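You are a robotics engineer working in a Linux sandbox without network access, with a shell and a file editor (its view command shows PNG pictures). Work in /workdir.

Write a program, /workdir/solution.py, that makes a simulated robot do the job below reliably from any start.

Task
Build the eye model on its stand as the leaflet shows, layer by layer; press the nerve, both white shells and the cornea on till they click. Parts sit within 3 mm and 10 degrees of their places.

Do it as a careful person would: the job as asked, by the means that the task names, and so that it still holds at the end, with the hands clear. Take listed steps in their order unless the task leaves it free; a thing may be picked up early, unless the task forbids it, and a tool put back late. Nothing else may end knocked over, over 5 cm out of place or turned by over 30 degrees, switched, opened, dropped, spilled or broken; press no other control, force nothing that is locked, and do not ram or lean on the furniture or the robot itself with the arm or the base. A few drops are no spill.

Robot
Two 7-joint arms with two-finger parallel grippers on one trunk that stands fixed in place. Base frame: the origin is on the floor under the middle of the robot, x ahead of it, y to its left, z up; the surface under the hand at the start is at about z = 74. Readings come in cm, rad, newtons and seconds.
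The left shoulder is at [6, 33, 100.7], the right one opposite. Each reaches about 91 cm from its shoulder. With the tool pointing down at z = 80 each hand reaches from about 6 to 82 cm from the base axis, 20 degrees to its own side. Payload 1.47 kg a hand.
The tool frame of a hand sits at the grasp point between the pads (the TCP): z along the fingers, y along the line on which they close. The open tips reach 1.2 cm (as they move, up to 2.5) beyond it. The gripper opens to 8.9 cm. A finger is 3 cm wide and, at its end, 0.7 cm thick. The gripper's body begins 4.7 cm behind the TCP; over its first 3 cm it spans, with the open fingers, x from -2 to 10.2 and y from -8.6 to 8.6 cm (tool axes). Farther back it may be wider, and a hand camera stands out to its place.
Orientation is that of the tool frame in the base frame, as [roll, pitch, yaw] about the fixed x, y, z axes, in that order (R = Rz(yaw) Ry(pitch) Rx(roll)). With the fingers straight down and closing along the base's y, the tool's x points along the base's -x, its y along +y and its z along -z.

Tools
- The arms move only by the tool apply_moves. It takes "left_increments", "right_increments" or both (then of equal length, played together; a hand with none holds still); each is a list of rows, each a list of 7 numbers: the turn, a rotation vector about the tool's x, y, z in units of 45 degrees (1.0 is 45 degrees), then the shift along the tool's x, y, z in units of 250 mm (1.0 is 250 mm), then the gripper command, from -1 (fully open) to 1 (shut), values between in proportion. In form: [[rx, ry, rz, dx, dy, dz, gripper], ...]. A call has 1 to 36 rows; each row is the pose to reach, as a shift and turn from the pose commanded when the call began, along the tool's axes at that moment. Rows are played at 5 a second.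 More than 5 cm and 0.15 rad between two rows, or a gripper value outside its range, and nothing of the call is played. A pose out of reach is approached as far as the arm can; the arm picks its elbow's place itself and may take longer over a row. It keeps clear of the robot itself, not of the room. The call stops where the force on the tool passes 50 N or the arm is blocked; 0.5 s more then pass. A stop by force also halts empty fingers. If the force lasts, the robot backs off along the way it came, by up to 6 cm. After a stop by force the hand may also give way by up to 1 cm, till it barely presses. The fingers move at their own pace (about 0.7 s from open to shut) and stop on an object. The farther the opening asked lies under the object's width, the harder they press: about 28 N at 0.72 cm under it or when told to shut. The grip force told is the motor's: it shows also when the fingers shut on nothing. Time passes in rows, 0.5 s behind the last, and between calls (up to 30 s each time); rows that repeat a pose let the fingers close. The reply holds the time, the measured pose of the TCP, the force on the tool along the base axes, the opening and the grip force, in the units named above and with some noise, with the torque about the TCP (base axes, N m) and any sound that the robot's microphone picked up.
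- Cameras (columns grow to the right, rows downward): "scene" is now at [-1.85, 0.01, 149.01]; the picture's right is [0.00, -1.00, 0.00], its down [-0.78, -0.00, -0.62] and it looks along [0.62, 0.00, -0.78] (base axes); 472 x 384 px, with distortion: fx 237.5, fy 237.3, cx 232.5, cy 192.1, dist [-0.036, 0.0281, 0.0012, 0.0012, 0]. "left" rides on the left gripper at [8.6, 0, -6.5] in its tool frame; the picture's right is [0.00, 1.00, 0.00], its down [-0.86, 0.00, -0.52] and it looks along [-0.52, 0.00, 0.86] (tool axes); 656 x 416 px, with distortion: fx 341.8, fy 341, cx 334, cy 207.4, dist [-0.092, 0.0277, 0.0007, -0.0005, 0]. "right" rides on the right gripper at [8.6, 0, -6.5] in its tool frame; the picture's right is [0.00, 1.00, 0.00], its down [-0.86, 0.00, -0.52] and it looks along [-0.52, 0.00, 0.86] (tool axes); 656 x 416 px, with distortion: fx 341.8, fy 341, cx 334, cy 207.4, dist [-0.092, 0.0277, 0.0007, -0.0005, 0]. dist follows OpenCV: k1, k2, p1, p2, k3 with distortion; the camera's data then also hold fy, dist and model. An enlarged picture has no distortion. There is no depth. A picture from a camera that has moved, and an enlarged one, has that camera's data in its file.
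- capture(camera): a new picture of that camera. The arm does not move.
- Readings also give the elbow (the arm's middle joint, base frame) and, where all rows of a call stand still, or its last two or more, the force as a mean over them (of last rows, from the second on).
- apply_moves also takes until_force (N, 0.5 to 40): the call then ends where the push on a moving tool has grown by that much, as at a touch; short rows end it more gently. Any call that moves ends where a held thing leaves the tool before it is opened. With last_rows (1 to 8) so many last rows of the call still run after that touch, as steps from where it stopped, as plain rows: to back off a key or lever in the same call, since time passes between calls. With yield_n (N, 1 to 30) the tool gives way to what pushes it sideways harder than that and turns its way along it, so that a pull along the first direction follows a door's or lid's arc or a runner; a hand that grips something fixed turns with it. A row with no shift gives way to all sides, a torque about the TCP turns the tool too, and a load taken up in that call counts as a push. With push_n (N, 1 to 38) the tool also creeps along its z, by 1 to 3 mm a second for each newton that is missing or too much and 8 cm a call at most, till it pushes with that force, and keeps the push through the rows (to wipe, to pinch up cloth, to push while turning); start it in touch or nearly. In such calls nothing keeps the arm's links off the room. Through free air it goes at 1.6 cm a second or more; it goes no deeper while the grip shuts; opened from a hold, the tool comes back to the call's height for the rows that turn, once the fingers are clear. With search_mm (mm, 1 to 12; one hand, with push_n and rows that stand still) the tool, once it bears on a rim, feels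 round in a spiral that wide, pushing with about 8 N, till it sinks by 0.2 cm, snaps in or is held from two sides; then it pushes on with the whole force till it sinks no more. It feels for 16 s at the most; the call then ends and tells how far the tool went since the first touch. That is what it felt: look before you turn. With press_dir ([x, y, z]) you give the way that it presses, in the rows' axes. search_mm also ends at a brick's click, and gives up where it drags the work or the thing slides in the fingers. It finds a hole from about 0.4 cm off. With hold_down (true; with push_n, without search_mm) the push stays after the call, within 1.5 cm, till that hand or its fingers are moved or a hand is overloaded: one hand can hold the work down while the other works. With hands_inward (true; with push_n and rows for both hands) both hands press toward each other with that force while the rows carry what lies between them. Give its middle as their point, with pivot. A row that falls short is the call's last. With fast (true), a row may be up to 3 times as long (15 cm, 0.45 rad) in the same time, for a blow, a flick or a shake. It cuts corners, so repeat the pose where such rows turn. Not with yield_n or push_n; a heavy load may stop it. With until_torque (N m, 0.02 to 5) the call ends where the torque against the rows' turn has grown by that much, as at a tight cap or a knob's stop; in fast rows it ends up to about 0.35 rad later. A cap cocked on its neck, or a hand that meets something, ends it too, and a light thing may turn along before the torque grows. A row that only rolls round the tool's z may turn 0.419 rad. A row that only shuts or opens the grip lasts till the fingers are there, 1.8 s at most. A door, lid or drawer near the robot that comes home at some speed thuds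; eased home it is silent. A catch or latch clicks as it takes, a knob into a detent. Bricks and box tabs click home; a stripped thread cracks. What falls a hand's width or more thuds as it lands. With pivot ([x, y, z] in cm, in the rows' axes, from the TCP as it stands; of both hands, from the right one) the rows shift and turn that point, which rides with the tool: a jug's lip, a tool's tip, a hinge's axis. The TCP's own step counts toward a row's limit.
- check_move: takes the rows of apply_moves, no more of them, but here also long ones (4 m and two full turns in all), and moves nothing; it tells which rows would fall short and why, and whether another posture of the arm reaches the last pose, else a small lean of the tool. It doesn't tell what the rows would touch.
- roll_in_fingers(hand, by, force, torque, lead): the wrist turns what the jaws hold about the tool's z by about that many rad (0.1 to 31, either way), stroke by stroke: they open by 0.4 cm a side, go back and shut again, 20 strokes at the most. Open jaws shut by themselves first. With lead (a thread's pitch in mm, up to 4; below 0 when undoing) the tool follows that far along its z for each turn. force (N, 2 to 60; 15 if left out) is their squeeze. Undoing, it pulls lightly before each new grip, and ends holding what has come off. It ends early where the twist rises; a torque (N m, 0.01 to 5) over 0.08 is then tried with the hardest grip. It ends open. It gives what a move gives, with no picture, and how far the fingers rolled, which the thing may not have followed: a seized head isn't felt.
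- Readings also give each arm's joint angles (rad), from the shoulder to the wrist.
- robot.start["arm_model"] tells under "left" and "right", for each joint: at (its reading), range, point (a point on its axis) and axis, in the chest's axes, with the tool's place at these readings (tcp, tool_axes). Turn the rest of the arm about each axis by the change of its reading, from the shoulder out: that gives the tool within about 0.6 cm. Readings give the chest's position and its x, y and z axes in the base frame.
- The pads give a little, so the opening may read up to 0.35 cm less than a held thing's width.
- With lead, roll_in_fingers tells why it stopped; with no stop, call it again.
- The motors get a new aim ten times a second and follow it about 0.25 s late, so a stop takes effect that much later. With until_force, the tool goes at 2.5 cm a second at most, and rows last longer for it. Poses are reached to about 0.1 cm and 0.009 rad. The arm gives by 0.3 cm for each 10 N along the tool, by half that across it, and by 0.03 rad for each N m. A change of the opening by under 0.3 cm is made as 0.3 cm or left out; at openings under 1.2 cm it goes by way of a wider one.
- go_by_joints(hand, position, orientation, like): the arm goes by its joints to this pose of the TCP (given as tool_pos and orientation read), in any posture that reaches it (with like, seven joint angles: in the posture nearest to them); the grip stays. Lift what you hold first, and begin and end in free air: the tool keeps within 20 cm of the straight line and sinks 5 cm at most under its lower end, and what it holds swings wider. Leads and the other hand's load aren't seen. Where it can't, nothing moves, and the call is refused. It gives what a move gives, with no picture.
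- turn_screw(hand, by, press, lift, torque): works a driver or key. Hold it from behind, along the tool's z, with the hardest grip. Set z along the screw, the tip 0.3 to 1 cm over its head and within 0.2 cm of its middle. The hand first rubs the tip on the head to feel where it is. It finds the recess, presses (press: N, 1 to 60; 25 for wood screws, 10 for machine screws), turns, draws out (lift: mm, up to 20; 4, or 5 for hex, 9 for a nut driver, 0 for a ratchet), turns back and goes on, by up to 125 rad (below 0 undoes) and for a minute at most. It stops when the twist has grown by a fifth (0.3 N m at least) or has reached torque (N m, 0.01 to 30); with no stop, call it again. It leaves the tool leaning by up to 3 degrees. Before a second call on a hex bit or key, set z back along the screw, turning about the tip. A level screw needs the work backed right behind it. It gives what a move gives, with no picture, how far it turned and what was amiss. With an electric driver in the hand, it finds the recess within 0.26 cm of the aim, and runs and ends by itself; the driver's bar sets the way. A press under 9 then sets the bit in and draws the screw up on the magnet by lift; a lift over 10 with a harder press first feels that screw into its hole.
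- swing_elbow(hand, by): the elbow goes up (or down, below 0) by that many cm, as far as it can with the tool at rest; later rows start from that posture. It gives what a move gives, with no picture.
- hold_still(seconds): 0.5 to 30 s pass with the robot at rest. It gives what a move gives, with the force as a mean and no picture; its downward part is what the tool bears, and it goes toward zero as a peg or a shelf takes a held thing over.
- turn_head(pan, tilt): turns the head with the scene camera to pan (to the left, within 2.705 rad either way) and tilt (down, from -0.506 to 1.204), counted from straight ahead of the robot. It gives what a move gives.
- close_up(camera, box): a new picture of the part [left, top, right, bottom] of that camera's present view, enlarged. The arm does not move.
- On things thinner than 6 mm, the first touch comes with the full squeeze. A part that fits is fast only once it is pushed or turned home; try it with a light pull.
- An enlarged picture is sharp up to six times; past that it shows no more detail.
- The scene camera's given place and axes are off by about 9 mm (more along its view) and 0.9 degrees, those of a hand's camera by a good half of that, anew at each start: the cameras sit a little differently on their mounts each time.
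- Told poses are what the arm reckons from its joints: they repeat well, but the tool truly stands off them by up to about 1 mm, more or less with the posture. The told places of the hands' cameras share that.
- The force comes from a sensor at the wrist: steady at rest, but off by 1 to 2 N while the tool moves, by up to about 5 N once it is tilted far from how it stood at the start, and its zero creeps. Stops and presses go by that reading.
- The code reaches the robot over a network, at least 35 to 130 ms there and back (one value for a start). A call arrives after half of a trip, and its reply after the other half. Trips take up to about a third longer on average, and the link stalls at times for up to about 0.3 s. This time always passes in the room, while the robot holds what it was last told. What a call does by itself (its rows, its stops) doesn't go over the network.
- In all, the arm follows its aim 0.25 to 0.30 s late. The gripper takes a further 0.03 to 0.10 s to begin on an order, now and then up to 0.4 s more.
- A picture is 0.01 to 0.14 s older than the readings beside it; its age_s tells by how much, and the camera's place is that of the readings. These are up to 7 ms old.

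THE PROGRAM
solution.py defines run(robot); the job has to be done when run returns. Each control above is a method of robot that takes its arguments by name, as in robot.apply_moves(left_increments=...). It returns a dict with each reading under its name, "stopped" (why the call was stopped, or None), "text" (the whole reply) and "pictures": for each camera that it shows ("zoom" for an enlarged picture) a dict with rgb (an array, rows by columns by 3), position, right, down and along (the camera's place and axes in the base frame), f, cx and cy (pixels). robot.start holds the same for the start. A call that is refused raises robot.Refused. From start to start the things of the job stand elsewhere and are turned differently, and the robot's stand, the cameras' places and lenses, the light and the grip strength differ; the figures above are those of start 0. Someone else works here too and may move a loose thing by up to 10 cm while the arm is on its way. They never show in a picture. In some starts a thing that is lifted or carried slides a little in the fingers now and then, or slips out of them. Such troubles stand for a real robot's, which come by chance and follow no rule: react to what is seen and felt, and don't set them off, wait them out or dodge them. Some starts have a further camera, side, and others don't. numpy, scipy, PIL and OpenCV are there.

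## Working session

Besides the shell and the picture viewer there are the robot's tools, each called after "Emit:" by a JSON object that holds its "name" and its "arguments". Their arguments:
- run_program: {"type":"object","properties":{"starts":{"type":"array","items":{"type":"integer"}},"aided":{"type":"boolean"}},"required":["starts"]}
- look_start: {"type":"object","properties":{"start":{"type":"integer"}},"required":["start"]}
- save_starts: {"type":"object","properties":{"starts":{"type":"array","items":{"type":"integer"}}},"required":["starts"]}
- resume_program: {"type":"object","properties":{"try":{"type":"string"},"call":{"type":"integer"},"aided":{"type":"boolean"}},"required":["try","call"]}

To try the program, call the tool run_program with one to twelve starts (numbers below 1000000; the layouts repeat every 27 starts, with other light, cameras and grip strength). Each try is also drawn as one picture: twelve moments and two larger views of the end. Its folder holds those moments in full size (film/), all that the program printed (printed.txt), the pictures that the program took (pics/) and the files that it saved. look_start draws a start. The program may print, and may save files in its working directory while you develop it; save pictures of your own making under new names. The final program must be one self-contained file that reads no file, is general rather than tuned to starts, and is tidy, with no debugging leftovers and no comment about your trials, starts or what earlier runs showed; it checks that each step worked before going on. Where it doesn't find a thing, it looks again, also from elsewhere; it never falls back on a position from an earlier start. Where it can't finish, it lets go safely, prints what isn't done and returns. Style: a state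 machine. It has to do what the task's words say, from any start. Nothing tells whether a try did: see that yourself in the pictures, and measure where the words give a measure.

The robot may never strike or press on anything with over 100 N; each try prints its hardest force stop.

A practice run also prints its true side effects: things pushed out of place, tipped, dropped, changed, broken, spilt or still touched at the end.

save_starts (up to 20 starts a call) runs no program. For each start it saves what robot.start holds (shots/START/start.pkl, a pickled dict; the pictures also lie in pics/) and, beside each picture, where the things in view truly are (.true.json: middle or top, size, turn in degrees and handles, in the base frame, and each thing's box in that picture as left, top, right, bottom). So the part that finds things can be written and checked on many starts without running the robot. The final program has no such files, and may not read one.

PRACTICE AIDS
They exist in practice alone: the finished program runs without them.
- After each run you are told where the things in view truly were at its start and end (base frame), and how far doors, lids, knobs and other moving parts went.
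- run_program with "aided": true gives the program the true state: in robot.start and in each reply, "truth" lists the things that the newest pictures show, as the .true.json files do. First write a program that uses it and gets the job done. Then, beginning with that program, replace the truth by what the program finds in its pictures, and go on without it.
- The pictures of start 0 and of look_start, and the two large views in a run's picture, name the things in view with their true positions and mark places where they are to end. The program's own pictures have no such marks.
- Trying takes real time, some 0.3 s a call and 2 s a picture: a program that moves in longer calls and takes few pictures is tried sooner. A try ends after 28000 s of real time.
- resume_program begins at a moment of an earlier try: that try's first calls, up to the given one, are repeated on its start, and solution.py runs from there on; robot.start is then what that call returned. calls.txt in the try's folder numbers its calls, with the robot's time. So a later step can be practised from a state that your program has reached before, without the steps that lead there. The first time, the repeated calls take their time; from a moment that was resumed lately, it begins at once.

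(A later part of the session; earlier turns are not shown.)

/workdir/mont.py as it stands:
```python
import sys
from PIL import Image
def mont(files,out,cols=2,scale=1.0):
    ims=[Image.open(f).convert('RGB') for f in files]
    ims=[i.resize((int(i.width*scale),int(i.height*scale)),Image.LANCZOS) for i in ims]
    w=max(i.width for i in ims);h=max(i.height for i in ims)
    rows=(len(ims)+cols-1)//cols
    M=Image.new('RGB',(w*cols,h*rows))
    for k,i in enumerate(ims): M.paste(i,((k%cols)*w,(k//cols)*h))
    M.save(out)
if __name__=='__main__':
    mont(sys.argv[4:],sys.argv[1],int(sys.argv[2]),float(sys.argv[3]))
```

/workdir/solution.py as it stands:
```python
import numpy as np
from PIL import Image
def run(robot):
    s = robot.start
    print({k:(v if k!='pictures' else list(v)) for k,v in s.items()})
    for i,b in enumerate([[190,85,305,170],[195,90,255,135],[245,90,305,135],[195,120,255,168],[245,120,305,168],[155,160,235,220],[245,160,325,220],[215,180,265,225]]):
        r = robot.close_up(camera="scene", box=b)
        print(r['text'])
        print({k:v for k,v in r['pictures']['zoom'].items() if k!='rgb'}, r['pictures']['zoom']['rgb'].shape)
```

View /workdir/v/a.png

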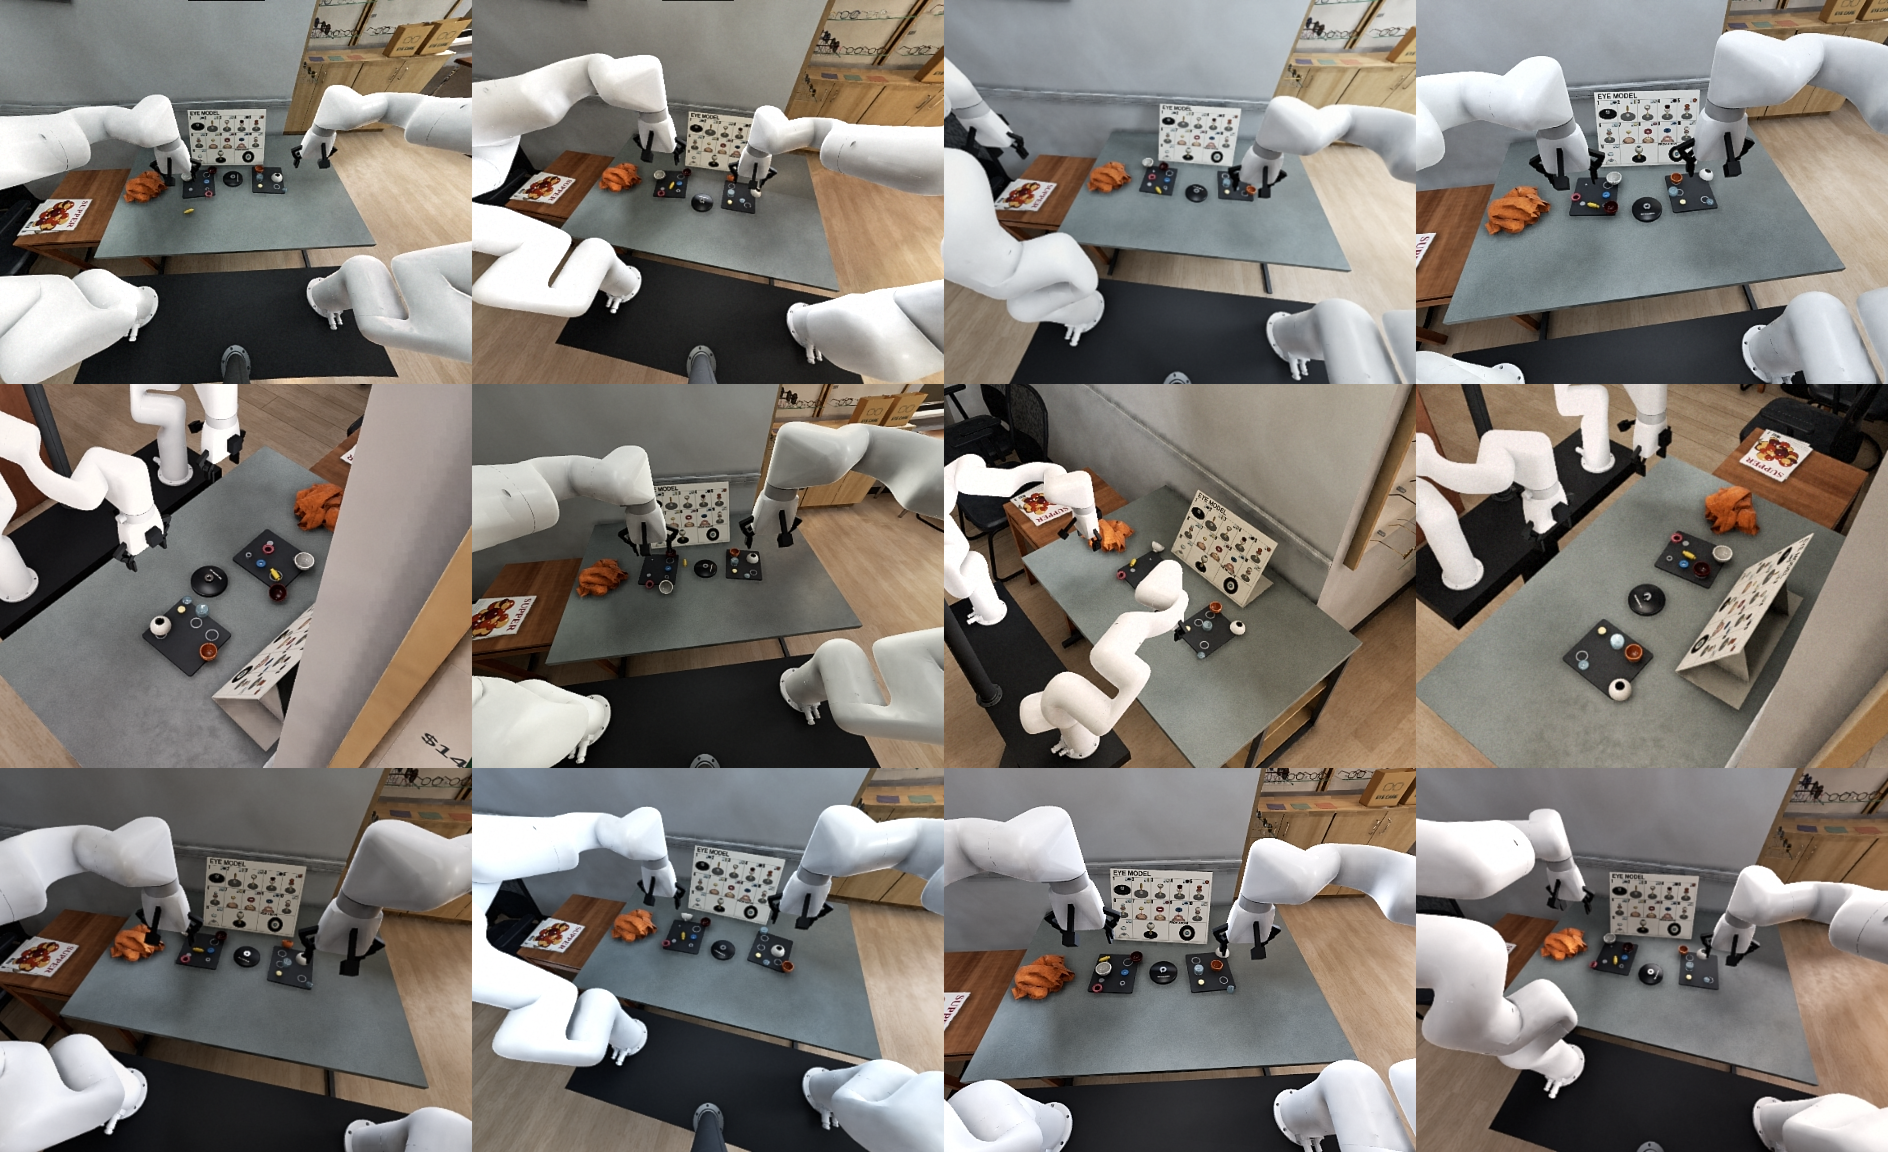

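```bash
cd /workdir; python3 mont.py v/a.png 3 1.0 shots/{1,2,4,6,9,11}/pics/000_{left,right}.png; python3 - <<'EOF'
import pickle,numpy as np
from scipy.spatial.transform import Rotation as Ro
for s in range(14):
    st=pickle.load(open(f'shots/{s}/start.pkl','rb'))
    print(s,st['left_tool_pos'],st['right_tool_pos'],st['left_joint angles'],st['right_joint angles'],st['chest position'])
    for h in ('left','right'):
        p=st['pictures'][h]; R=Ro.from_euler('xyz',st[h+'_orientation']).as_matrix()
        print('    ',h,np.round(R.T@(p['position']-np.array(st[h+'_tool_pos'])),2),np.round(R.T@p['along'],3),p['f'],p['cx'],p['cy'],p.get('dist'),p['rgb'].shape)
EOF
```

```text
0 [44.58, 12.49, 103.42] [50.37, -19.93, 98.83] [0.714, -0.145, -0.209, 2.002, -0.031, 1.281, -2.627] [-1.234, 0.518, 1.745, 1.993, -0.531, 1.29, -2.442] [0.0, -0.01, 100.69]
     left [ 8.54 -0.03 -6.47] [-0.516  0.     0.856] 341.8 334.0 207.4 [-0.092   0.0277  0.0007 -0.0005  0.    ] (416, 656, 3)
     right [ 8.77 -0.06 -6.46] [-0.517  0.     0.856] 341.8 334.0 207.4 [-0.092   0.0277  0.0007 -0.0005  0.    ] (416, 656, 3)
1 [42.93, 17.35, 100.29] [49.43, -32.22, 98.94] [0.681, -0.26, -0.253, 2.197, -0.068, 1.197, -2.683] [1.41, -0.471, -1.21, 2.1, -0.464, 1.255, -2.745] [0.0, 0.02, 100.69]
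     left [ 8.7  -0.05 -6.49] [-0.517  0.     0.856] 341.8 334.0 207.4 [-0.092   0.0277  0.0007 -0.0005  0.    ] (416, 656, 3)
     right [ 8.73  0.09 -6.44] [-0.517 -0.001  0.856] 341.8 334.0 207.4 [-0.092   0.0277  0.0007 -0.0005  0.    ] (416, 656, 3)
2 [39.97, 23.37, 108.91] [45.8, -7.12, 97.94] [1.545, -0.782, -0.826, 2.061, -0.546, 1.656, -2.306] [0.476, 0.009, 0.099, 1.995, -0.002, 1.136, -2.566] [-0.0, -0.01, 100.67]
     left [ 8.61 -0.08 -6.45] [-0.518 -0.001  0.855] 341.8 334.0 207.4 [-0.092   0.0277  0.0007 -0.0005  0.    ] (416, 656, 3)
     right [ 8.72  0.08 -6.47] [-0.518  0.001  0.855] 341.8 334.0 207.4 [-0.092   0.0277  0.0007 -0.0005  0.    ] (416, 656, 3)
3 [46.26, 65.3, 105.62] [42.49, -18.35, 101.81] [-0.485, 0.129, -0.206, 1.632, 0.028, 1.382, 2.447] [1.424, -0.48, -0.871, 2.171, -0.375, 1.314, -2.431] [0.0, 0.01, 100.7]
     left [ 8.73 -0.   -6.49] [-0.518 -0.     0.856] 341.8 334.0 207.4 [-0.092   0.0277  0.0007 -0.0005  0.    ] (416, 656, 3)
     right [ 8.58  0.08 -6.47] [-0.517  0.001  0.856] 341.8 334.0 207.4 [-0.092   0.0277  0.0007 -0.0005  0.    ] (416, 656, 3)
4 [45.01, 10.9, 103.71] [40.64, -22.1, 107.47] [0.476, -0.105, 0.038, 1.955, 0.003, 1.29, -2.628] [1.358, -0.616, -0.77, 2.096, -0.414, 1.52, -2.431] [0.0, -0.01, 100.69]
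     left [ 8.62  0.07 -6.48] [-0.518 -0.     0.856] 341.8 334.0 207.4 [-0.092   0.0277  0.0007 -0.0005  0.    ] (416, 656, 3)
     right [ 8.54 -0.11 -6.47] [-0.517  0.001  0.856] 341.8 334.0 207.4 [-0.092   0.0277  0.0007 -0.0005  0.    ] (416, 656, 3)
5 [42.01, 19.43, 107.71] [45.04, -10.67, 101.59] [1.012, -0.38, -0.531, 2.044, -0.19, 1.431, -2.602] [0.525, -0.094, -0.005, 2.004, 0.0, 1.23, -2.621] [-0.01, 0.0, 100.7]
     left [ 8.66  0.11 -6.45] [-0.517 -0.     0.856] 341.8 334.0 207.4 [-0.092   0.0277  0.0007 -0.0005  0.    ] (416, 656, 3)
     right [ 8.54 -0.04 -6.44] [-0.517  0.001  0.856] 341.8 334.0 207.4 [-0.092   0.0277  0.0007 -0.0005  0.    ] (416, 656, 3)
6 [45.3, 9.48, 104.08] [39.76, -23.55, 108.67] [0.501, -0.073, 0.037, 1.909, 0.003, 1.304, -2.604] [1.342, -0.668, -0.744, 2.091, -0.435, 1.576, -2.428] [-0.01, -0.01, 100.71]
     left [ 8.64  0.1  -6.49] [-0.516  0.001  0.856] 341.8 334.0 207.4 [-0.092   0.0277  0.0007 -0.0005  0.    ] (416, 656, 3)
     right [ 8.52 -0.06 -6.46] [-0.516 -0.     0.857] 341.8 334.0 207.4 [-0.092   0.0277  0.0007 -0.0005  0.    ] (416, 656, 3)
7 [44.12, 13.99, 105.52] [44.51, -30.98, 101.39] [0.836, -0.194, -0.337, 1.981, -0.065, 1.342, -2.623] [1.189, -0.578, -0.923, 2.197, -0.463, 1.346, -2.677] [0.01, 0.01, 100.7]
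     left [ 8.6   0.07 -6.45] [-0.517 -0.001  0.856] 341.8 334.0 207.4 [-0.092   0.0277  0.0007 -0.0005  0.    ] (416, 656, 3)
     right [ 8.64 -0.09 -6.48] [-0.518  0.     0.855] 341.8 334.0 207.4 [-0.092   0.0277  0.0007 -0.0005  0.    ] (416, 656, 3)
8 [44.11, 14.02, 105.17] [40.56, -22.45, 105.33] [0.813, -0.192, -0.318, 1.991, -0.061, 1.333, -2.625] [1.353, -0.637, -0.787, 2.164, -0.44, 1.47, -2.419] [-0.0, -0.0, 100.73]
     left [ 8.58 -0.05 -6.46] [-0.516  0.001  0.857] 341.8 334.0 207.4 [-0.092   0.0277  0.0007 -0.0005  0.    ] (416, 656, 3)
     right [ 8.84 -0.01 -6.41] [-0.515  0.001  0.857] 341.8 334.0 207.4 [-0.092   0.0277  0.0007 -0.0005  0.    ] (416, 656, 3)
9 [39.28, 24.48, 105.0] [36.43, -14.34, 108.58] [0.621, -0.487, -0.293, 2.241, -0.138, 1.372, -2.754] [1.035, -0.452, -0.377, 2.101, -0.161, 1.461, -2.431] [-0.0, 0.0, 100.69]
     left [ 8.65  0.08 -6.46] [-0.516 -0.     0.857] 341.8 334.0 207.4 [-0.092   0.0277  0.0007 -0.0005  0.    ] (416, 656, 3)
     right [ 8.54 -0.04 -6.48] [-0.516 -0.001  0.856] 341.8 334.0 207.4 [-0.092   0.0277  0.0007 -0.0005  0.    ] (416, 656, 3)
10 [48.19, 30.12, 100.85] [44.64, -12.27, 105.08] [1.33, -0.447, -1.082, 2.096, -0.408, 1.29, -2.731] [0.749, -0.143, -0.237, 1.951, -0.035, 1.328, -2.618] [0.01, -0.01, 100.7]
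     left [ 8.55 -0.03 -6.43] [-0.518  0.002  0.855] 341.8 334.0 207.4 [-0.092   0.0277  0.0007 -0.0005  0.    ] (416, 656, 3)
     right [ 8.69 -0.05 -6.48] [-0.518  0.002  0.855] 341.8 334.0 207.4 [-0.092   0.0277  0.0007 -0.0005  0.    ] (416, 656, 3)
11 [42.12, 19.18, 107.99] [41.78, -19.99, 102.19] [0.668, -0.321, -0.251, 2.033, -0.08, 1.421, -2.7] [1.398, -0.548, -0.85, 2.196, -0.414, 1.347, -2.419] [-0.02, -0.0, 100.71]
     left [ 8.63  0.1  -6.47] [-0.517  0.001  0.856] 341.8 334.0 207.4 [-0.092   0.0277  0.0007 -0.0005  0.    ] (416, 656, 3)
     right [ 8.5  -0.02 -6.48] [-0.517  0.002  0.856] 341.8 334.0 207.4 [-0.092   0.0277  0.0007 -0.0005  0.    ] (416, 656, 3)
12 [49.43, 40.78, 104.98] [44.86, -11.36, 98.25] [-1.028, -0.188, 0.778, 1.944, 0.138, 1.335, 2.85] [0.579, -0.093, -0.07, 2.098, -0.007, 1.134, -2.628] [0.01, 0.0, 100.69]
     left [ 8.53 -0.06 -6.3 ] [-0.516  0.     0.857] 341.8 334.0 207.4 [-0.092   0.0277  0.0007 -0.0005  0.    ] (416, 656, 3)
     right [ 8.77 -0.03 -6.48] [-0.517  0.     0.856] 341.8 334.0 207.4 [-0.092   0.0277  0.0007 -0.0005  0.    ] (416, 656, 3)
13 [43.92, 14.73, 101.65] [34.93, -60.74, 103.02] [0.696, -0.197, -0.229, 2.103, -0.045, 1.229, -2.649] [-0.925, -0.265, 0.141, 2.133, 0.04, 1.272, 2.347] [-0.02, -0.01, 100.71]
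     left [ 8.67  0.   -6.48] [-0.516 -0.     0.857] 341.8 334.0 207.4 [-0.092   0.0277  0.0007 -0.0005  0.    ] (416, 656, 3)
     right [ 8.57  0.05 -6.46] [-0.517  0.001  0.856] 341.8 334.0 207.4 [-0.092   0.0277  0.0007 -0.0005  0.    ] (416, 656, 3)
```

View /workdir/v/a.png

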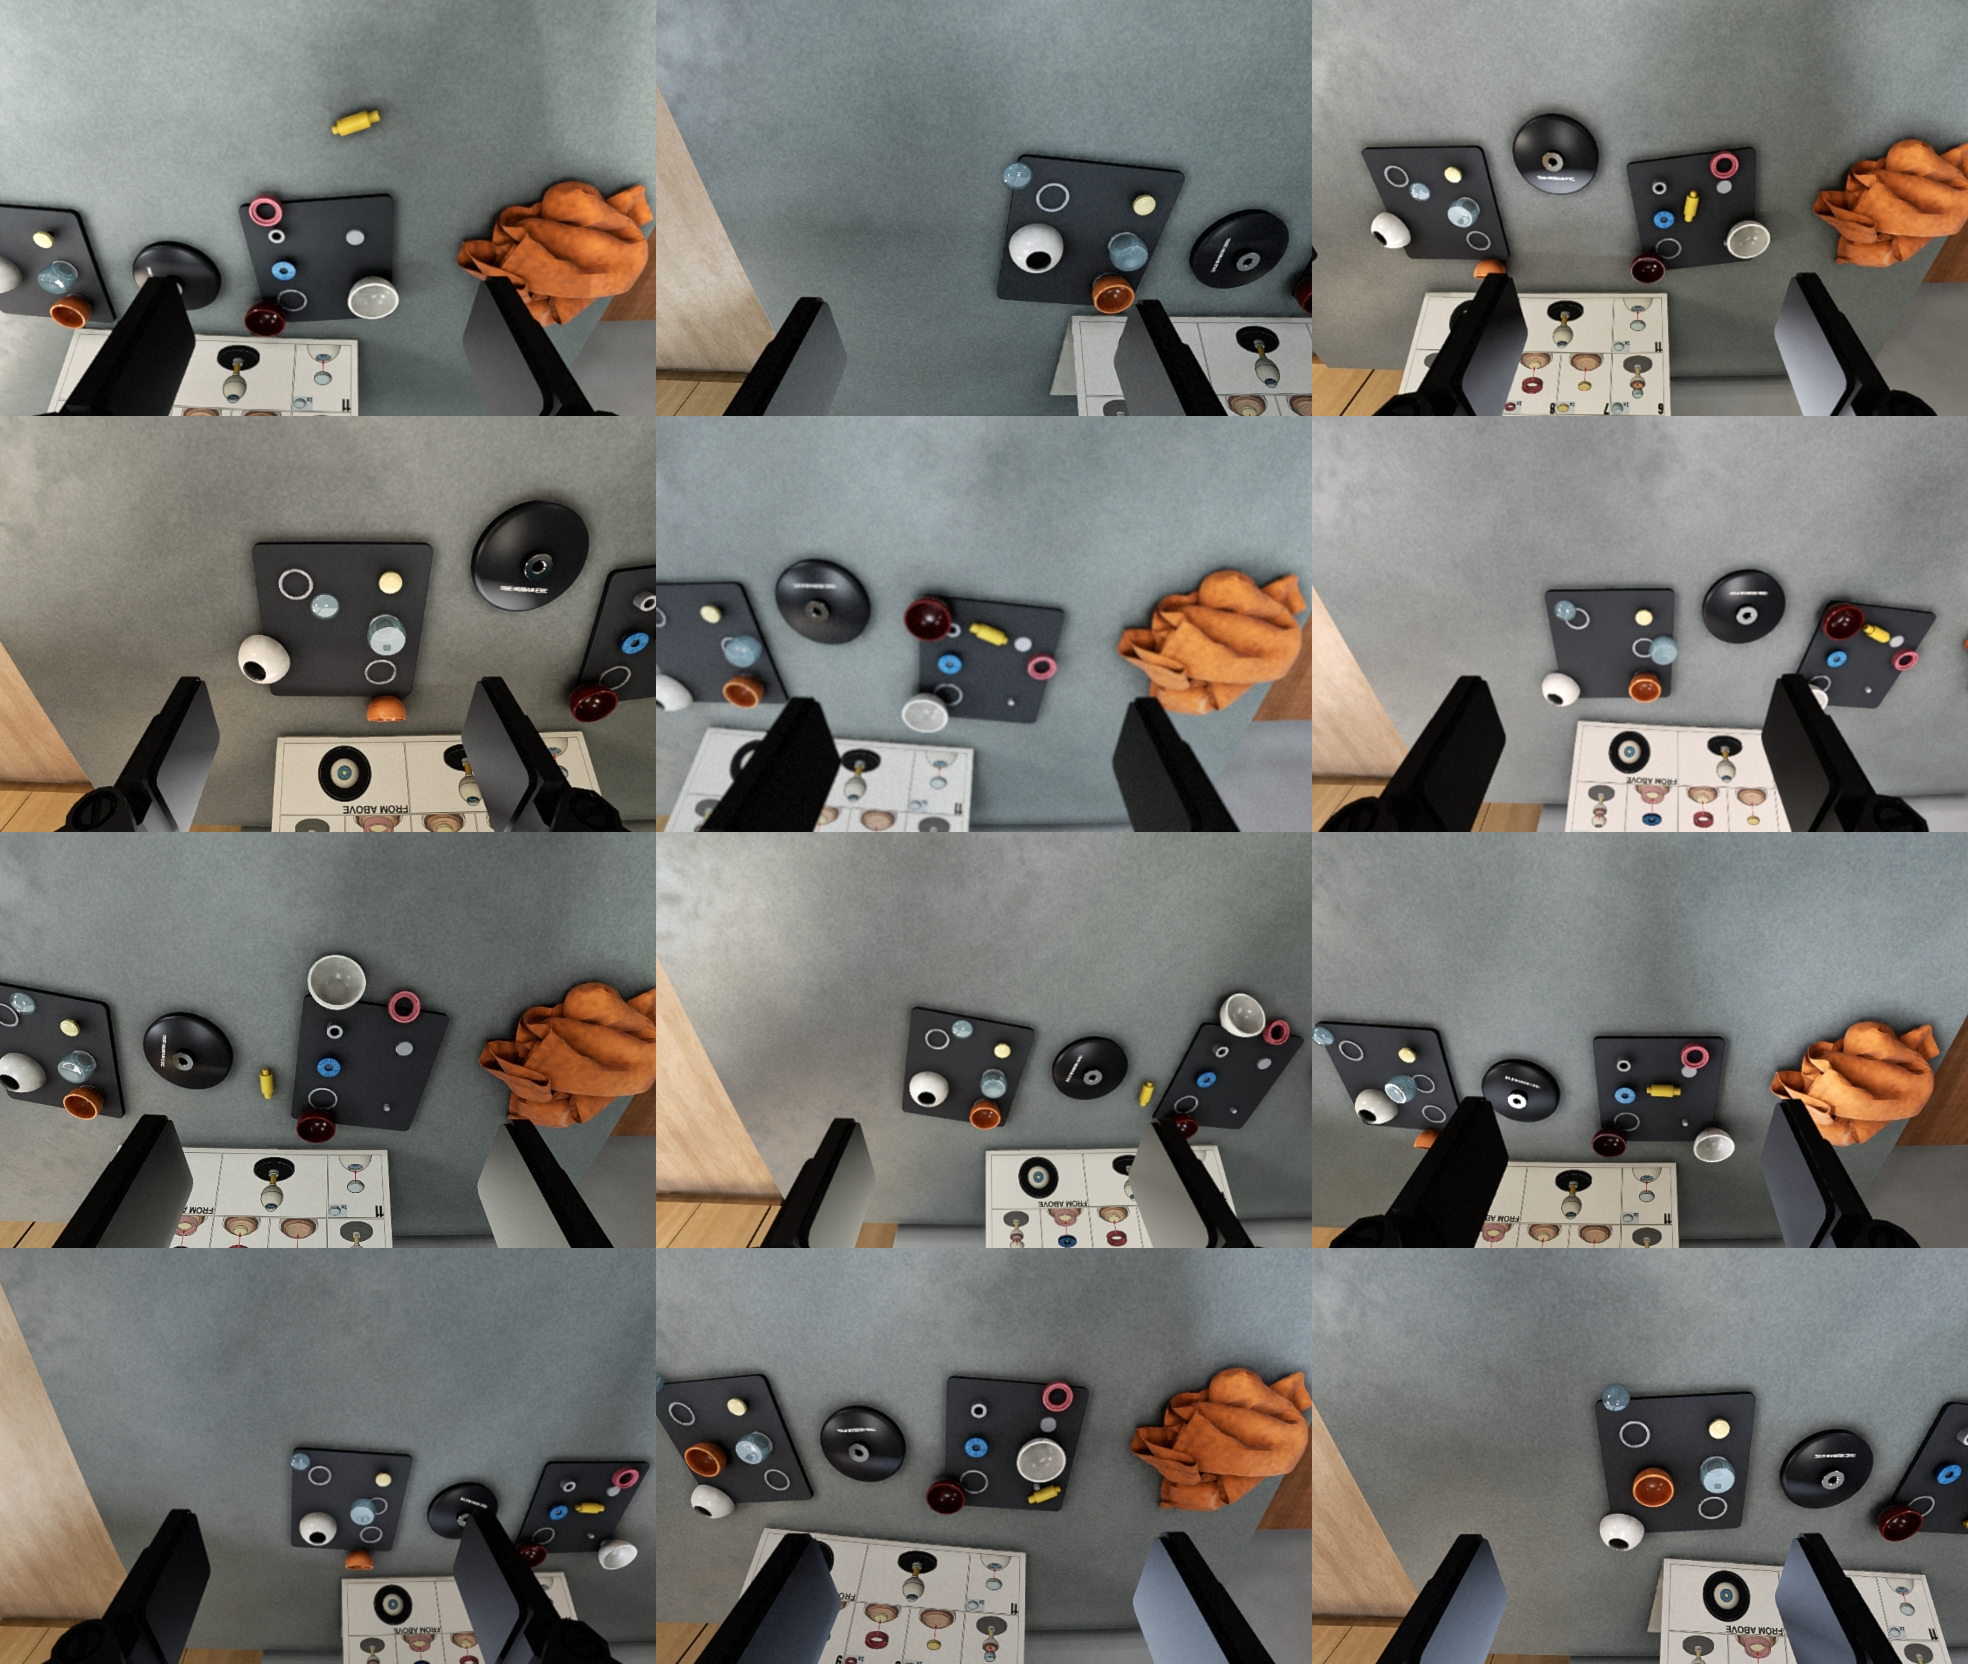

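```bash
cd /workdir; mkdir -p src exp; cat > exp/base0.py <<'EOF'
import time, pickle
import numpy as np, cv2
from scipy.spatial.transform import Rotation as Ro
A=np.array
def unit(v):
    v=A(v,float); return v/np.linalg.norm(v)
DOWN=np.diag([-1.,1,-1])
def rot(axis,deg): return Ro.from_rotvec(unit(axis)*np.radians(deg)).as_matrix()
def toolR(yaw,tilt=0,roll=0):
    return rot([0,0,1],yaw)@DOWN@rot([0,1,0],-tilt)@rot([1,0,0],roll)
CAMP=A([8.6,0,-6.5]); CAMA=unit([-.517,0,.856])
class B:
    def __init__(s,robot):
        s.r=robot; s.last=robot.start; s.g={'left':-1,'right':-1}; s.log=[]
        s.cmd={h:s.pose(h) for h in ('left','right')}
    def pose(s,h): return A(s.last[h+'_tool_pos']),Ro.from_euler('xyz',s.last[h+'_orientation']).as_matrix()
    def rows(s,h,p,R,g,n):
        p0,R0=s.cmd[h]; d=R0.T@(A(p)-p0); w=Ro.from_matrix(R0.T@R).as_rotvec()
        return [[*(w*k/n/(np.pi/4)),*(d*k/n/25),g] for k in range(1,n+1)]
    def move(s,h,p=None,R=None,g=None,step=3,hold=1,**kw):
        p0,R0=s.cmd[h]
        p=p0 if p is None else A(p,float); R=R0 if R is None else R
        if g is not None: s.g[h]=g
        n=int(max(1,np.ceil(np.linalg.norm(p-p0)/step),np.ceil(Ro.from_matrix(R0.T@R).magnitude()/.14)))
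        rows=s.rows(h,p,R,s.g[h],n); rows+= [rows[-1]]*hold
        t=time.time()
        s.last=s.r.apply_moves(**{h+'_increments':[[float(x) for x in r] for r in rows]},**kw)
        s.cmd[h]=(p,R) if not s.last['stopped'] else s.pose(h)
        q,Q=s.pose(h)
        print(h,'dt %.1f'%(time.time()-t),'t',s.last['time'],'err',np.round(q-p,2),np.round(np.degrees(Ro.from_matrix(Q@R.T).as_rotvec()),2),'open',s.last[h+'_opening'],'F',s.last[h+'_ft_force'],s.last['stopped'],list(s.last.get('pictures',{})))
        return s.last
    def aim(s,h,target,dist,R,**kw):
        return s.move(h,A(target)-R@(CAMP+CAMA*dist),R,**kw)
    def keep(s,tag,h,r,key):
        d=dict(r['pictures'][key]); d['tag']=tag; d['hand']=h
        d['read']={k:v for k,v in s.last.items() if k not in('pictures','text','arm_model')}
        d['truth']=r.get('truth')
        s.log.append(d); return d
    def cap(s,h,tag=''):
        t=time.time(); r=s.r.capture(camera=h); print('cap %.1f'%(time.time()-t)); return s.keep(tag,h,r,h)
    def zoom(s,h,box,tag=''):
        r=s.r.close_up(camera=h,box=[float(x) for x in box]); return s.keep(tag,h,r,'zoom')
    def save(s): pickle.dump(s.log,open('log.pkl','wb'))
EOF
cat exp/base0.py > solution.py; cat >> solution.py <<'EOF'
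def run(robot):
    b=B(robot)
    r=b.move('right',[45,-35,100],toolR(0))
    print(r['text']); print(list(r))
    t=time.time(); x=[p['rgb'].mean() for p in r['pictures'].values()]; print('acc',time.time()-t)
    r=robot.check_move(left_increments=[[0,0,0,-1.6,0,0.5,-1]]); print(r)
    r=b.move('left',[45,10,90],toolR(0))
    for g in (-1,-.5,0,.5,.8,1):
        b.move('left',g=g,hold=4); b.cap('left','g%s'%g)
    t=time.time(); r=robot.hold_still(seconds=.5); print(time.time()-t,r['text'])
    r=robot.capture(camera='left'); print(r['text'],list(r))
    r=robot.close_up(camera='left',box=[200,200,460,400]); print(r['text'],list(r))
    t=time.time(); r=robot.go_by_joints(hand='left',position=[45,10,95],orientation=[3.141,0,2.0]); print(time.time()-t,r['text'])
    b.save()
EOF
```

```text
(no output)
```

Emit:
{"name": "run_program", "arguments": {"starts": [0]}}

```text
start 0: the program ran to its end; ended at 21 s after 19 calls; force stops 0; side effects: none; picture: runs/003_start0/film.png
truly, at the start (base frame, cm): model stand middle [50.6, -2.8, 75.2], turned -33.0 degrees; choroid cup middle [64.6, 14.9, 76.4], turned 61.0 degrees; retina cup middle [67.7, -14.4, 75.6], turned 78.0 degrees; vitreous body middle [50.7, -22.5, 76.2], turned -14.0 degrees; model lens middle [50.5, -17.2, 76.0], turned -90.0 degrees; ciliary ring middle [49.4, 21.5, 75.2], turned -62.0 degrees; iris disc middle [57.2, 13.9, 75.8], turned -98.0 degrees; optic nerve middle [59.1, 24.8, 75.6], turned -126.0 degrees; back sclera shell middle [66.4, 24.8, 76.5], turned -161.0 degrees; front sclera shell middle [66.0, -29.2, 75.8], turned 106.0 degrees; cornea middle [51.3, -29.7, 75.5], turned 165.0 degrees; right model board middle [56.7, -21.7, 74.8], turned -90.0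 degrees; left model board middle [58.8, 18.2, 74.9], turned -98.0 degrees; eye model leaflet middle [82.0, -6.3, 87.3], turned -93.0 degrees; orange t-shirt middle [55.2, 43.7, 76.8], its own corners (two of the hem, then the upper outer ends) [[48.9, 45.5, 74.2], [51.7, 36.8, 74.2], [54.8, 34.1, 74.1], [50.8, 51.9, 74.1]], the middle of its top edge [65.1, 41.6, 74.2], 20% lying open
truly, at the end (base frame, cm): model stand middle [50.6, -2.8, 75.2], turned -33.0 degrees; choroid cup middle [64.6, 14.9, 76.4], turned 61.0 degrees; retina cup middle [67.7, -14.4, 75.6], turned 78.0 degrees; vitreous body middle [50.7, -22.5, 76.2], turned -14.0 degrees; model lens middle [50.5, -17.2, 76.0], turned -90.0 degrees; ciliary ring middle [49.4, 21.5, 75.2], turned -62.0 degrees; iris disc middle [57.2, 13.9, 75.8], turned -98.0 degrees; optic nerve middle [59.1, 24.8, 75.6], turned -126.0 degrees; back sclera shell middle [66.4, 24.8, 76.5], turned -161.0 degrees; front sclera shell middle [66.0, -29.2, 75.8], turned 106.0 degrees; cornea middle [51.3, -29.7, 75.5], turned 165.0 degrees; left model board middle [58.8, 18.2, 74.9], turned -98.0 degrees; right model board middle [56.7, -21.7, 74.8], turned -90.0 degrees; orange t-shirt middle [55.2, 43.7, 76.8], its own corners (two of the hem, then the upper outer ends) [[48.9, 45.5, 74.2], [51.7, 36.8, 74.2], [54.8, 34.1, 74.1], [50.8, 51.9, 74.1]], the middle of its top edge [65.1, 41.6, 74.2], 20% lying open; eye model leaflet middle [82.0, -6.3, 87.3], turned -93.0 degrees
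 from here)', 'pictures': {}}
left dt 5.0 t 3.8 err [-0.02 -0.02  0.  ] [ 0.03 -0.   -0.03] open 8.88 F [0.3, -0.2, 0.4] None []
left dt 4.5 t 5.3 err [-0.01 -0.02  0.03] [ 0.03 -0.   -0.03] open 8.88 F [0.2, 0.1, 0.1] None []
cap 1.7
left dt 4.6 t 7.2 err [-0.01 -0.02  0.03] [ 0.03 -0.   -0.03] open 6.68 F [0.2, 0.0, 0.4] None []
cap 1.2
left dt 4.2 t 9.0 err [-0.01 -0.02  0.03] [ 0.03 -0.   -0.03] open 4.49 F [0.2, -0.1, 0.3] None []
cap 1.2
left dt 6.1 t 10.8 err [-0.01 -0.02  0.03] [ 0.03 -0.   -0.03] open 2.2 F [0.2, -0.1, 0.2] None []
cap 1.7
left dt 5.7 t 12.6 err [-0.01 -0.02  0.03] [ 0.03 -0.   -0.03] open 0.81 F [0.1, -0.2, 0.3] None []
cap 1.3
left dt 6.5 t 14.4 err [-0.01 -0.02  0.03] [ 0.03 -0.   -0.03] open 0.0 F [0.2, -0.2, 0.3] None []
cap 1.2
4.087875843048096 time: 15.5
left_tool_pos: [44.99, 9.98, 90.03]
left_orientation: [3.141, 0.0, 3.141]
left_ft_force: [0.1, -0.2, 0.2]
left_mean force: [0.18, -0.13, 0.22]
left_torque: [0.02, 0.03, 0.0]
left_opening: 0.0
left_finger_force: 22.8
left_joint angles: [0.714, 0.026, -0.182, 2.215, 0.005, 0.902, -2.613]
left_elbow: [11.08, 29.79, 129.92]
right_tool_pos: [44.93, -34.98, 99.97]
right_orientation: [3.14, 0.0, 3.141]
right_ft_force: [0.5, 0.2, 0.3]
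right_mean force: [0.48, 0.17, 0.38]
right_torque: [-0.03, 0.08, 0.01]
right_opening: 8.88
right_finger_force: 0.1
right_joint angles: [-1.785, 0.812, 2.072, 2.189, -0.693, 1.456, -2.588]
right_elbow: [6.31, -53.01, 122.7]
chest position: [0.0, -0.01, 100.69]
chest axes: [[1.0, 0.0, 0.0], [0.0, 1.0, 0.0], [0.0, 0.0, 1.0]]
head pan, tilt: [0.002, 0.901]
taken ['stopped', 'text', 'taken', 'pictures']
2.01 times; it has an f, cx and cy of its own ['stopped', 'text', '2.01 times; it has an f, cx and cy of its own', 'pictures']
24.073952198028564 time: 21.4
left_tool_pos: [45.0, 10.0, 94.96]
left_orientation: [-3.142, 0.004, 2.002]
left_ft_force: [-0.2, 0.1, 0.3]
left_torque: [-0.03, -0.03, 0.0]
left_opening: 0.0
left_finger_force: 22.7
left_joint angles: [-1.29, -1.211, 1.25, 2.037, 1.108, 1.677, 1.735]
left_elbow: [3.31, 5.8, 112.61]
right_tool_pos: [44.93, -34.98, 99.97]
right_orientation: [3.14, 0.0, 3.141]
right_ft_force: [0.5, 0.2, 0.3]
right_torque: [-0.03, 0.07, 0.01]
right_opening: 8.88
right_finger_force: 0.0
right_joint angles: [-1.785, 0.812, 2.072, 2.189, -0.693, 1.456, -2.588]
right_elbow: [6.31, -53.01, 122.7]
chest position: [0.0, -0.01, 100.69]
chest axes: [[1.0, 0.0, 0.0], [0.0, 1.0, 0.0], [0.0, 0.0, 1.0]]
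head pan, tilt: [0.002, 0.901]
```

```bash
cd /workdir; d=$(ls -d runs/* | tail -1); echo $d; cat $d/printed.txt; ls $d $d/pics; cat $d/calls.txt
```

```text
runs/003_start0
right dt 5.1 t 2.0 err [-0.09  0.   -0.03] [ 0.09 -0.   -0.03] open 8.88 F [0.4, 0.1, 0.3] None []
time: 2.0
left_tool_pos: [44.57, 12.49, 103.42]
left_orientation: [3.141, 0.0, 3.141]
left_ft_force: [-0.1, -0.4, 0.2]
left_torque: [0.06, -0.01, 0.0]
left_opening: 8.88
left_finger_force: 0.2
left_joint angles: [0.714, -0.145, -0.209, 2.002, -0.031, 1.281, -2.627]
left_elbow: [7.3, 33.31, 130.38]
right_tool_pos: [44.91, -35.0, 99.97]
right_orientation: [3.14, 0.0, 3.141]
right_ft_force: [0.4, 0.1, 0.3]
right_torque: [-0.01, 0.06, 0.0]
right_opening: 8.88
right_finger_force: 0.1
right_joint angles: [-1.787, 0.813, 2.073, 2.19, -0.693, 1.454, -2.588]
right_elbow: [6.31, -53.09, 122.69]
right joints allow a turn about the tool's z of: [6.109, -0.873]
chest position: [0.0, -0.01, 100.69]
chest axes: [[1.0, -0.0001, 0.0], [0.0001, 1.0, 0.0], [0.0, 0.0, 1.0]]
head pan, tilt: [0.002, 0.901]
['stopped', 'text', 'time', 'left_tool_pos', 'left_orientation', 'left_ft_force', 'left_torque', 'left_opening', 'left_finger_force', 'left_joint angles', 'left_elbow', 'right_tool_pos', 'right_orientation', 'right_ft_force', 'right_torque', 'right_opening', 'right_finger_force', 'right_joint angles', 'right_elbow', "right joints allow a turn about the tool's z of", 'chest position', 'chest axes', 'head pan, tilt', 'pictures']
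acc 2.1457672119140625e-06
{'stopped': None, 'text': 'left hand would fall short: row 1 (row 1: the arm is stretched; short by 12.4 cm and 0.0 rad; no clear posture reaches the last pose from here)', 'left hand would fall short': 'row 1 (row 1: the arm is stretched; short by 12.4 cm and 0.0 rad; no clear posture reaches the last pose from here)', 'pictures': {}}
left dt 5.0 t 3.8 err [-0.02 -0.02  0.  ] [ 0.03 -0.   -0.03] open 8.88 F [0.3, -0.2, 0.4] None []
left dt 4.5 t 5.3 err [-0.01 -0.02  0.03] [ 0.03 -0.   -0.03] open 8.88 F [0.2, 0.1, 0.1] None []
cap 1.7
left dt 4.6 t 7.2 err [-0.01 -0.02  0.03] [ 0.03 -0.   -0.03] open 6.68 F [0.2, 0.0, 0.4] None []
cap 1.2
left dt 4.2 t 9.0 err [-0.01 -0.02  0.03] [ 0.03 -0.   -0.03] open 4.49 F [0.2, -0.1, 0.3] None []
cap 1.2
left dt 6.1 t 10.8 err [-0.01 -0.02  0.03] [ 0.03 -0.   -0.03] open 2.2 F [0.2, -0.1, 0.2] None []
cap 1.7
left dt 5.7 t 12.6 err [-0.01 -0.02  0.03] [ 0.03 -0.   -0.03] open 0.81 F [0.1, -0.2, 0.3] None []
cap 1.3
left dt 6.5 t 14.4 err [-0.01 -0.02  0.03] [ 0.03 -0.   -0.03] open 0.0 F [0.2, -0.2, 0.3] None []
cap 1.2
4.087875843048096 time: 15.5
left_tool_pos: [44.99, 9.98, 90.03]
left_orientation: [3.141, 0.0, 3.141]
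left_ft_force: [0.1, -0.2, 0.2]
left_mean force: [0.18, -0.13, 0.22]
left_torque: [0.02, 0.03, 0.0]
left_opening: 0.0
left_finger_force: 22.8
left_joint angles: [0.714, 0.026, -0.182, 2.215, 0.005, 0.902, -2.613]
left_elbow: [11.08, 29.79, 129.92]
right_tool_pos: [44.93, -34.98, 99.97]
right_orientation: [3.14, 0.0, 3.141]
right_ft_force: [0.5, 0.2, 0.3]
right_mean force: [0.48, 0.17, 0.38]
right_torque: [-0.03, 0.08, 0.01]
right_opening: 8.88
right_finger_force: 0.1
right_joint angles: [-1.785, 0.812, 2.072, 2.189, -0.693, 1.456, -2.588]
right_elbow: [6.31, -53.01, 122.7]
chest position: [0.0, -0.01, 100.69]
chest axes: [[1.0, 0.0, 0.0], [0.0, 1.0, 0.0], [0.0, 0.0, 1.0]]
head pan, tilt: [0.002, 0.901]
taken ['stopped', 'text', 'taken', 'pictures']
2.01 times; it has an f, cx and cy of its own ['stopped', 'text', '2.01 times; it has an f, cx and cy of its own', 'pictures']
24.073952198028564 time: 21.4
left_tool_pos: [45.0, 10.0, 94.96]
left_orientation: [-3.142, 0.004, 2.002]
left_ft_force: [-0.2, 0.1, 0.3]
left_torque: [-0.03, -0.03, 0.0]
left_opening: 0.0
left_finger_force: 22.7
left_joint angles: [-1.29, -1.211, 1.25, 2.037, 1.108, 1.677, 1.735]
left_elbow: [3.31, 5.8, 112.61]
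right_tool_pos: [44.93, -34.98, 99.97]
right_orientation: [3.14, 0.0, 3.141]
right_ft_force: [0.5, 0.2, 0.3]
right_torque: [-0.03, 0.07, 0.01]
right_opening: 8.88
right_finger_force: 0.0
right_joint angles: [-1.785, 0.812, 2.072, 2.189, -0.693, 1.456, -2.588]
right_elbow: [6.31, -53.01, 122.7]
chest position: [0.0, -0.01, 100.69]
chest axes: [[1.0, 0.0, 0.0], [0.0, 1.0, 0.0], [0.0, 0.0, 1.0]]
head pan, tilt: [0.002, 0.901]
runs/003_start0:
calls.txt
film
film.png
log.pkl
pics
printed.txt
solution.py

runs/003_start0/pics:
000_left.json
000_left.png
000_right.json
000_right.png
000_scene.json
000_scene.png
006_left.json
006_left.png
008_left.json
008_left.png
010_left.json
010_left.png
013_left.json
013_left.png
015_left.json
015_left.png
017_left.json
017_left.png
019_left.json
019_left.png
020_zoom.json
020_zoom.png
1 2.0 s apply_moves
2 2.0 s check_move
3 3.8 s apply_moves
4 5.3 s apply_moves
5 5.4 s capture
6 7.2 s apply_moves
7 7.2 s capture
8 9.0 s apply_moves
9 9.0 s capture
10 10.8 s apply_moves
11 10.8 s capture
12 12.6 s apply_moves
13 12.7 s capture
14 14.4 s apply_moves
15 14.5 s capture
16 15.5 s hold_still
17 15.6 s capture
18 15.6 s close_up
19 21.4 s go_by_joints
```

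```bash
cd /workdir; python3 mont.py v/a.png 3 1.0 runs/003_start0/pics/0{06,08,10,13,15,17}_left.png
```

```text
(no output)
```

View /workdir/v/a.png

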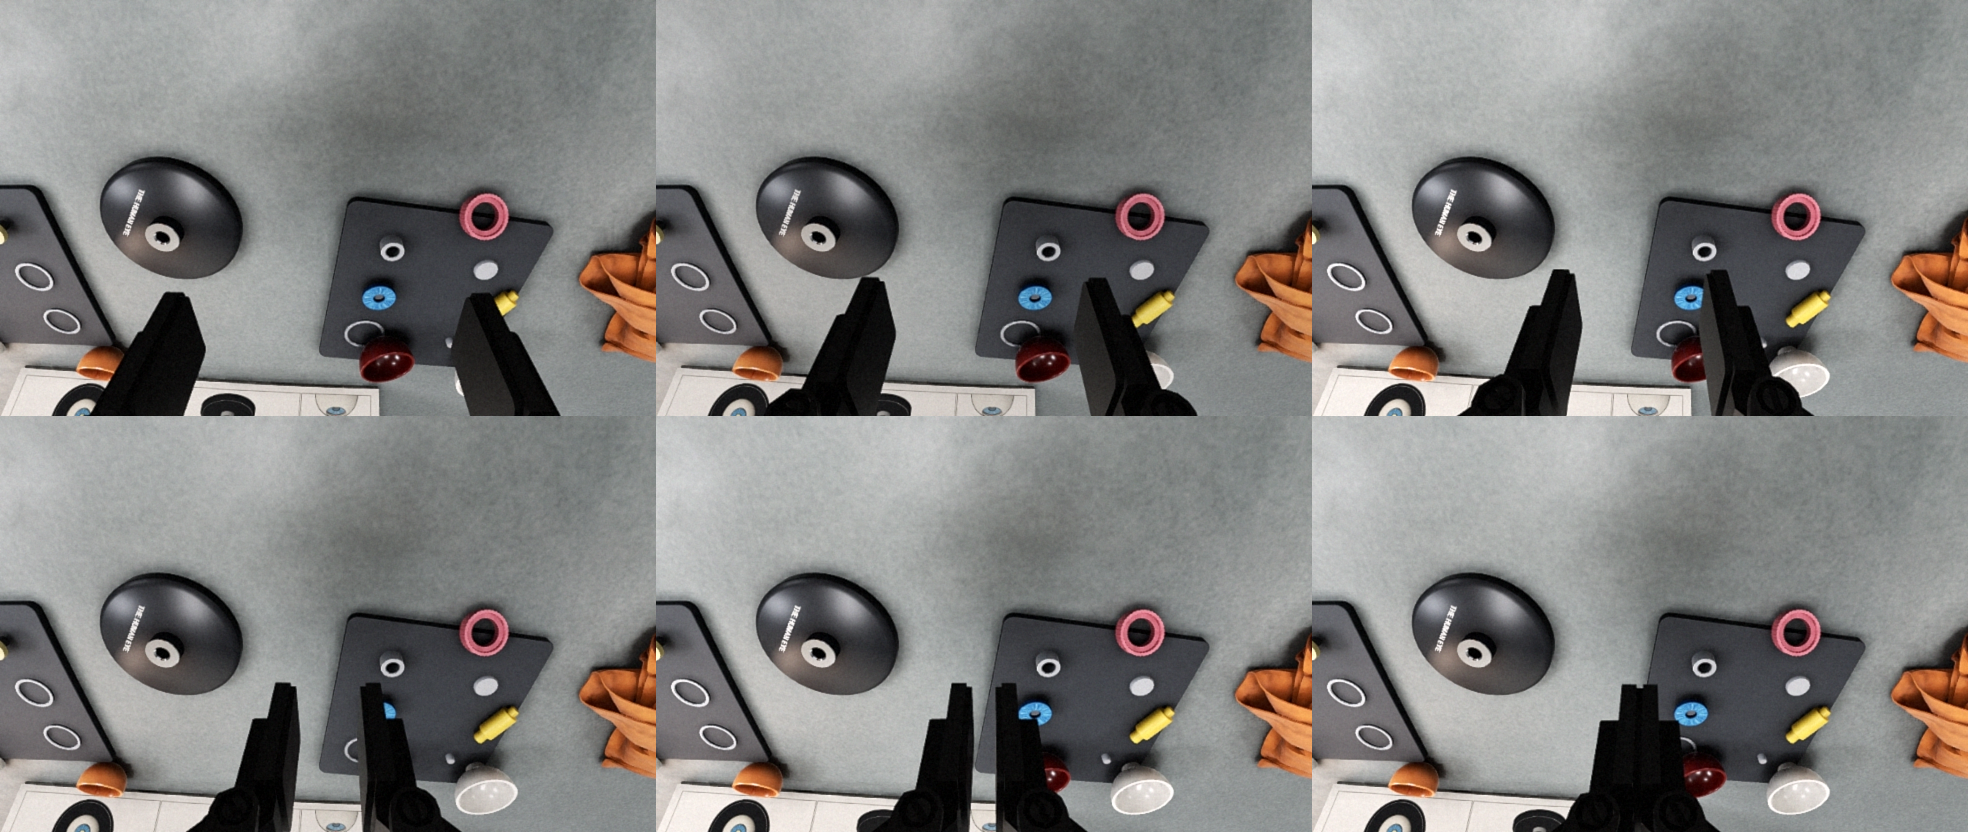

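```bash
cd /workdir; cat >> exp/base0.py <<'EOF'
    def both(s,T,step=4.5,hold=1):
        n=1
        for h,(p,R) in T.items():
            p0,R0=s.cmd[h]
            n=int(max(n,np.ceil(np.linalg.norm(p-p0)/step),np.ceil(Ro.from_matrix(R0.T@R).magnitude()/.145)))
        kw={}
        for h,(p,R) in T.items():
            rows=s.rows(h,p,R,s.g[h],n); rows+=[rows[-1]]*hold
            kw[h+'_increments']=[[float(x) for x in r] for r in rows]
        t=time.time(); s.last=s.r.apply_moves(**kw)
        for h,(p,R) in T.items():
            q,Q=s.pose(h); s.cmd[h]=(p,R) if np.linalg.norm(q-p)<.3 else (q,Q)
            print(h,'dt %.1f'%(time.time()-t),'t',s.last['time'],'err',np.round(q-p,2),np.round(np.degrees(Ro.from_matrix(Q@R.T).as_rotvec()),2),s.last['stopped'],s.last[h+'_joint angles'])
    def zoomat(s,h,c,rad,tag):
        p,R=s.pose(h); cp=p+R@CAMP
        al=R@CAMA; ri=R@A([0,1.,0]); dn=np.cross(al,ri); d=A(c)-cp; z=d@al
        x,y=d@ri/z,d@dn/z; k=1-.092*(x*x+y*y)+.0277*(x*x+y*y)**2
        u,v=334+341.8*x*k,207.4+341*y*k; r=341*rad/z
        box=[max(0,u-r),max(0,v-r),min(656,u+r),min(416,v+r)]
        try: return s.zoom(h,box,tag)
        except s.r.Refused as e: print('refused',e)
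def lookpose(target,dist,R): return A(target)-R@(CAMP+CAMA*dist),R
EOF
cat exp/base0.py > solution.py; cat >> solution.py <<'EOF'
def run(robot):
    b=B(robot); T={t['name']:t for t in robot.start['truth']}
    L,Rb=A(T['left model board']['centre']),A(T['right model board']['centre'])
    for k,(yl,yr,tilt,d) in enumerate([(0,0,0,28),(0,0,25,28),(45,-45,10,26),(0,0,0,20)]):
        b.both({'left':lookpose(L+[0,4,0],d,toolR(yl,tilt)),'right':lookpose(Rb,d,toolR(yr,tilt))})
        for h in ('left','right'):
            b.cap(h,'cal%d'%k)
            if k==0:
                b.zoom(h,[80,270,260,416],'fingerL'); b.zoom(h,[410,270,590,416],'fingerR')
    LS=['ciliary ring','optic nerve','iris disc','choroid cup','back sclera shell']
    RS=['model lens','vitreous body','retina cup','front sclera shell','cornea']
    for nl,nr in zip(LS,RS):
        b.both({'left':lookpose(T[nl]['centre'],15,toolR(0,10)),'right':lookpose(T[nr]['centre'],15,toolR(0,10))})
        for h,n in (('left',nl),('right',nr)): b.zoomat(h,T[n]['centre'],max(T[n]['size'])/2+1,n+' top')
    for nl,nr in zip(LS,RS):
        P={}
        for h,n in (('left',nl),('right',nr)):
            R=toolR(0,-30); c=A(T[n]['centre']); P[h]=(A([c[0]-19,c[1],81.])-R@CAMP,R)
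        if nl==LS[0]: b.both({h:(P[h][0]+[0,0,3],P[h][1]) for h in P})
        b.both(P)
        for h,n in (('left',nl),('right',nr)): b.zoomat(h,T[n]['centre'],max(T[n]['size'])/2+1,n+' side'); 
    c=A(T['model stand']['centre'])
    b.both({'left':(A([45,25,92.]),toolR(0)),'right':(A([c[0]-19,c[1],81.])-R@CAMP,R)})
    b.zoomat('right',c,6.5,'stand side'); b.zoomat('right',c+[0,0,1],2.2,'collar side')
    b.both({'right':lookpose(c,16,toolR(0,20))})
    b.zoomat('right',c,6.5,'stand top'); b.zoomat('right',c+[0,0,1],2.2,'collar top')
    b.save()
EOF
python3 - <<'EOF'
exec(open('/workdir/exp/base0.py').read())
for t in (25,-30):
    R=toolR(0,t); print(t,R.round(2),R@CAMP,R@CAMA)
EOF
```

```text
25 [[-0.91  0.    0.42]
 [ 0.    1.    0.  ]
 [-0.42  0.   -0.91]] [-10.54126567   0.           2.25648356] [ 0.83031198  0.         -0.55729886]
-30 [[-0.87  0.   -0.5 ]
 [ 0.    1.    0.  ]
 [ 0.5   0.   -0.87]] [-4.19781847  0.          9.92916512] [ 0.01973489  0.         -0.99980525]
```

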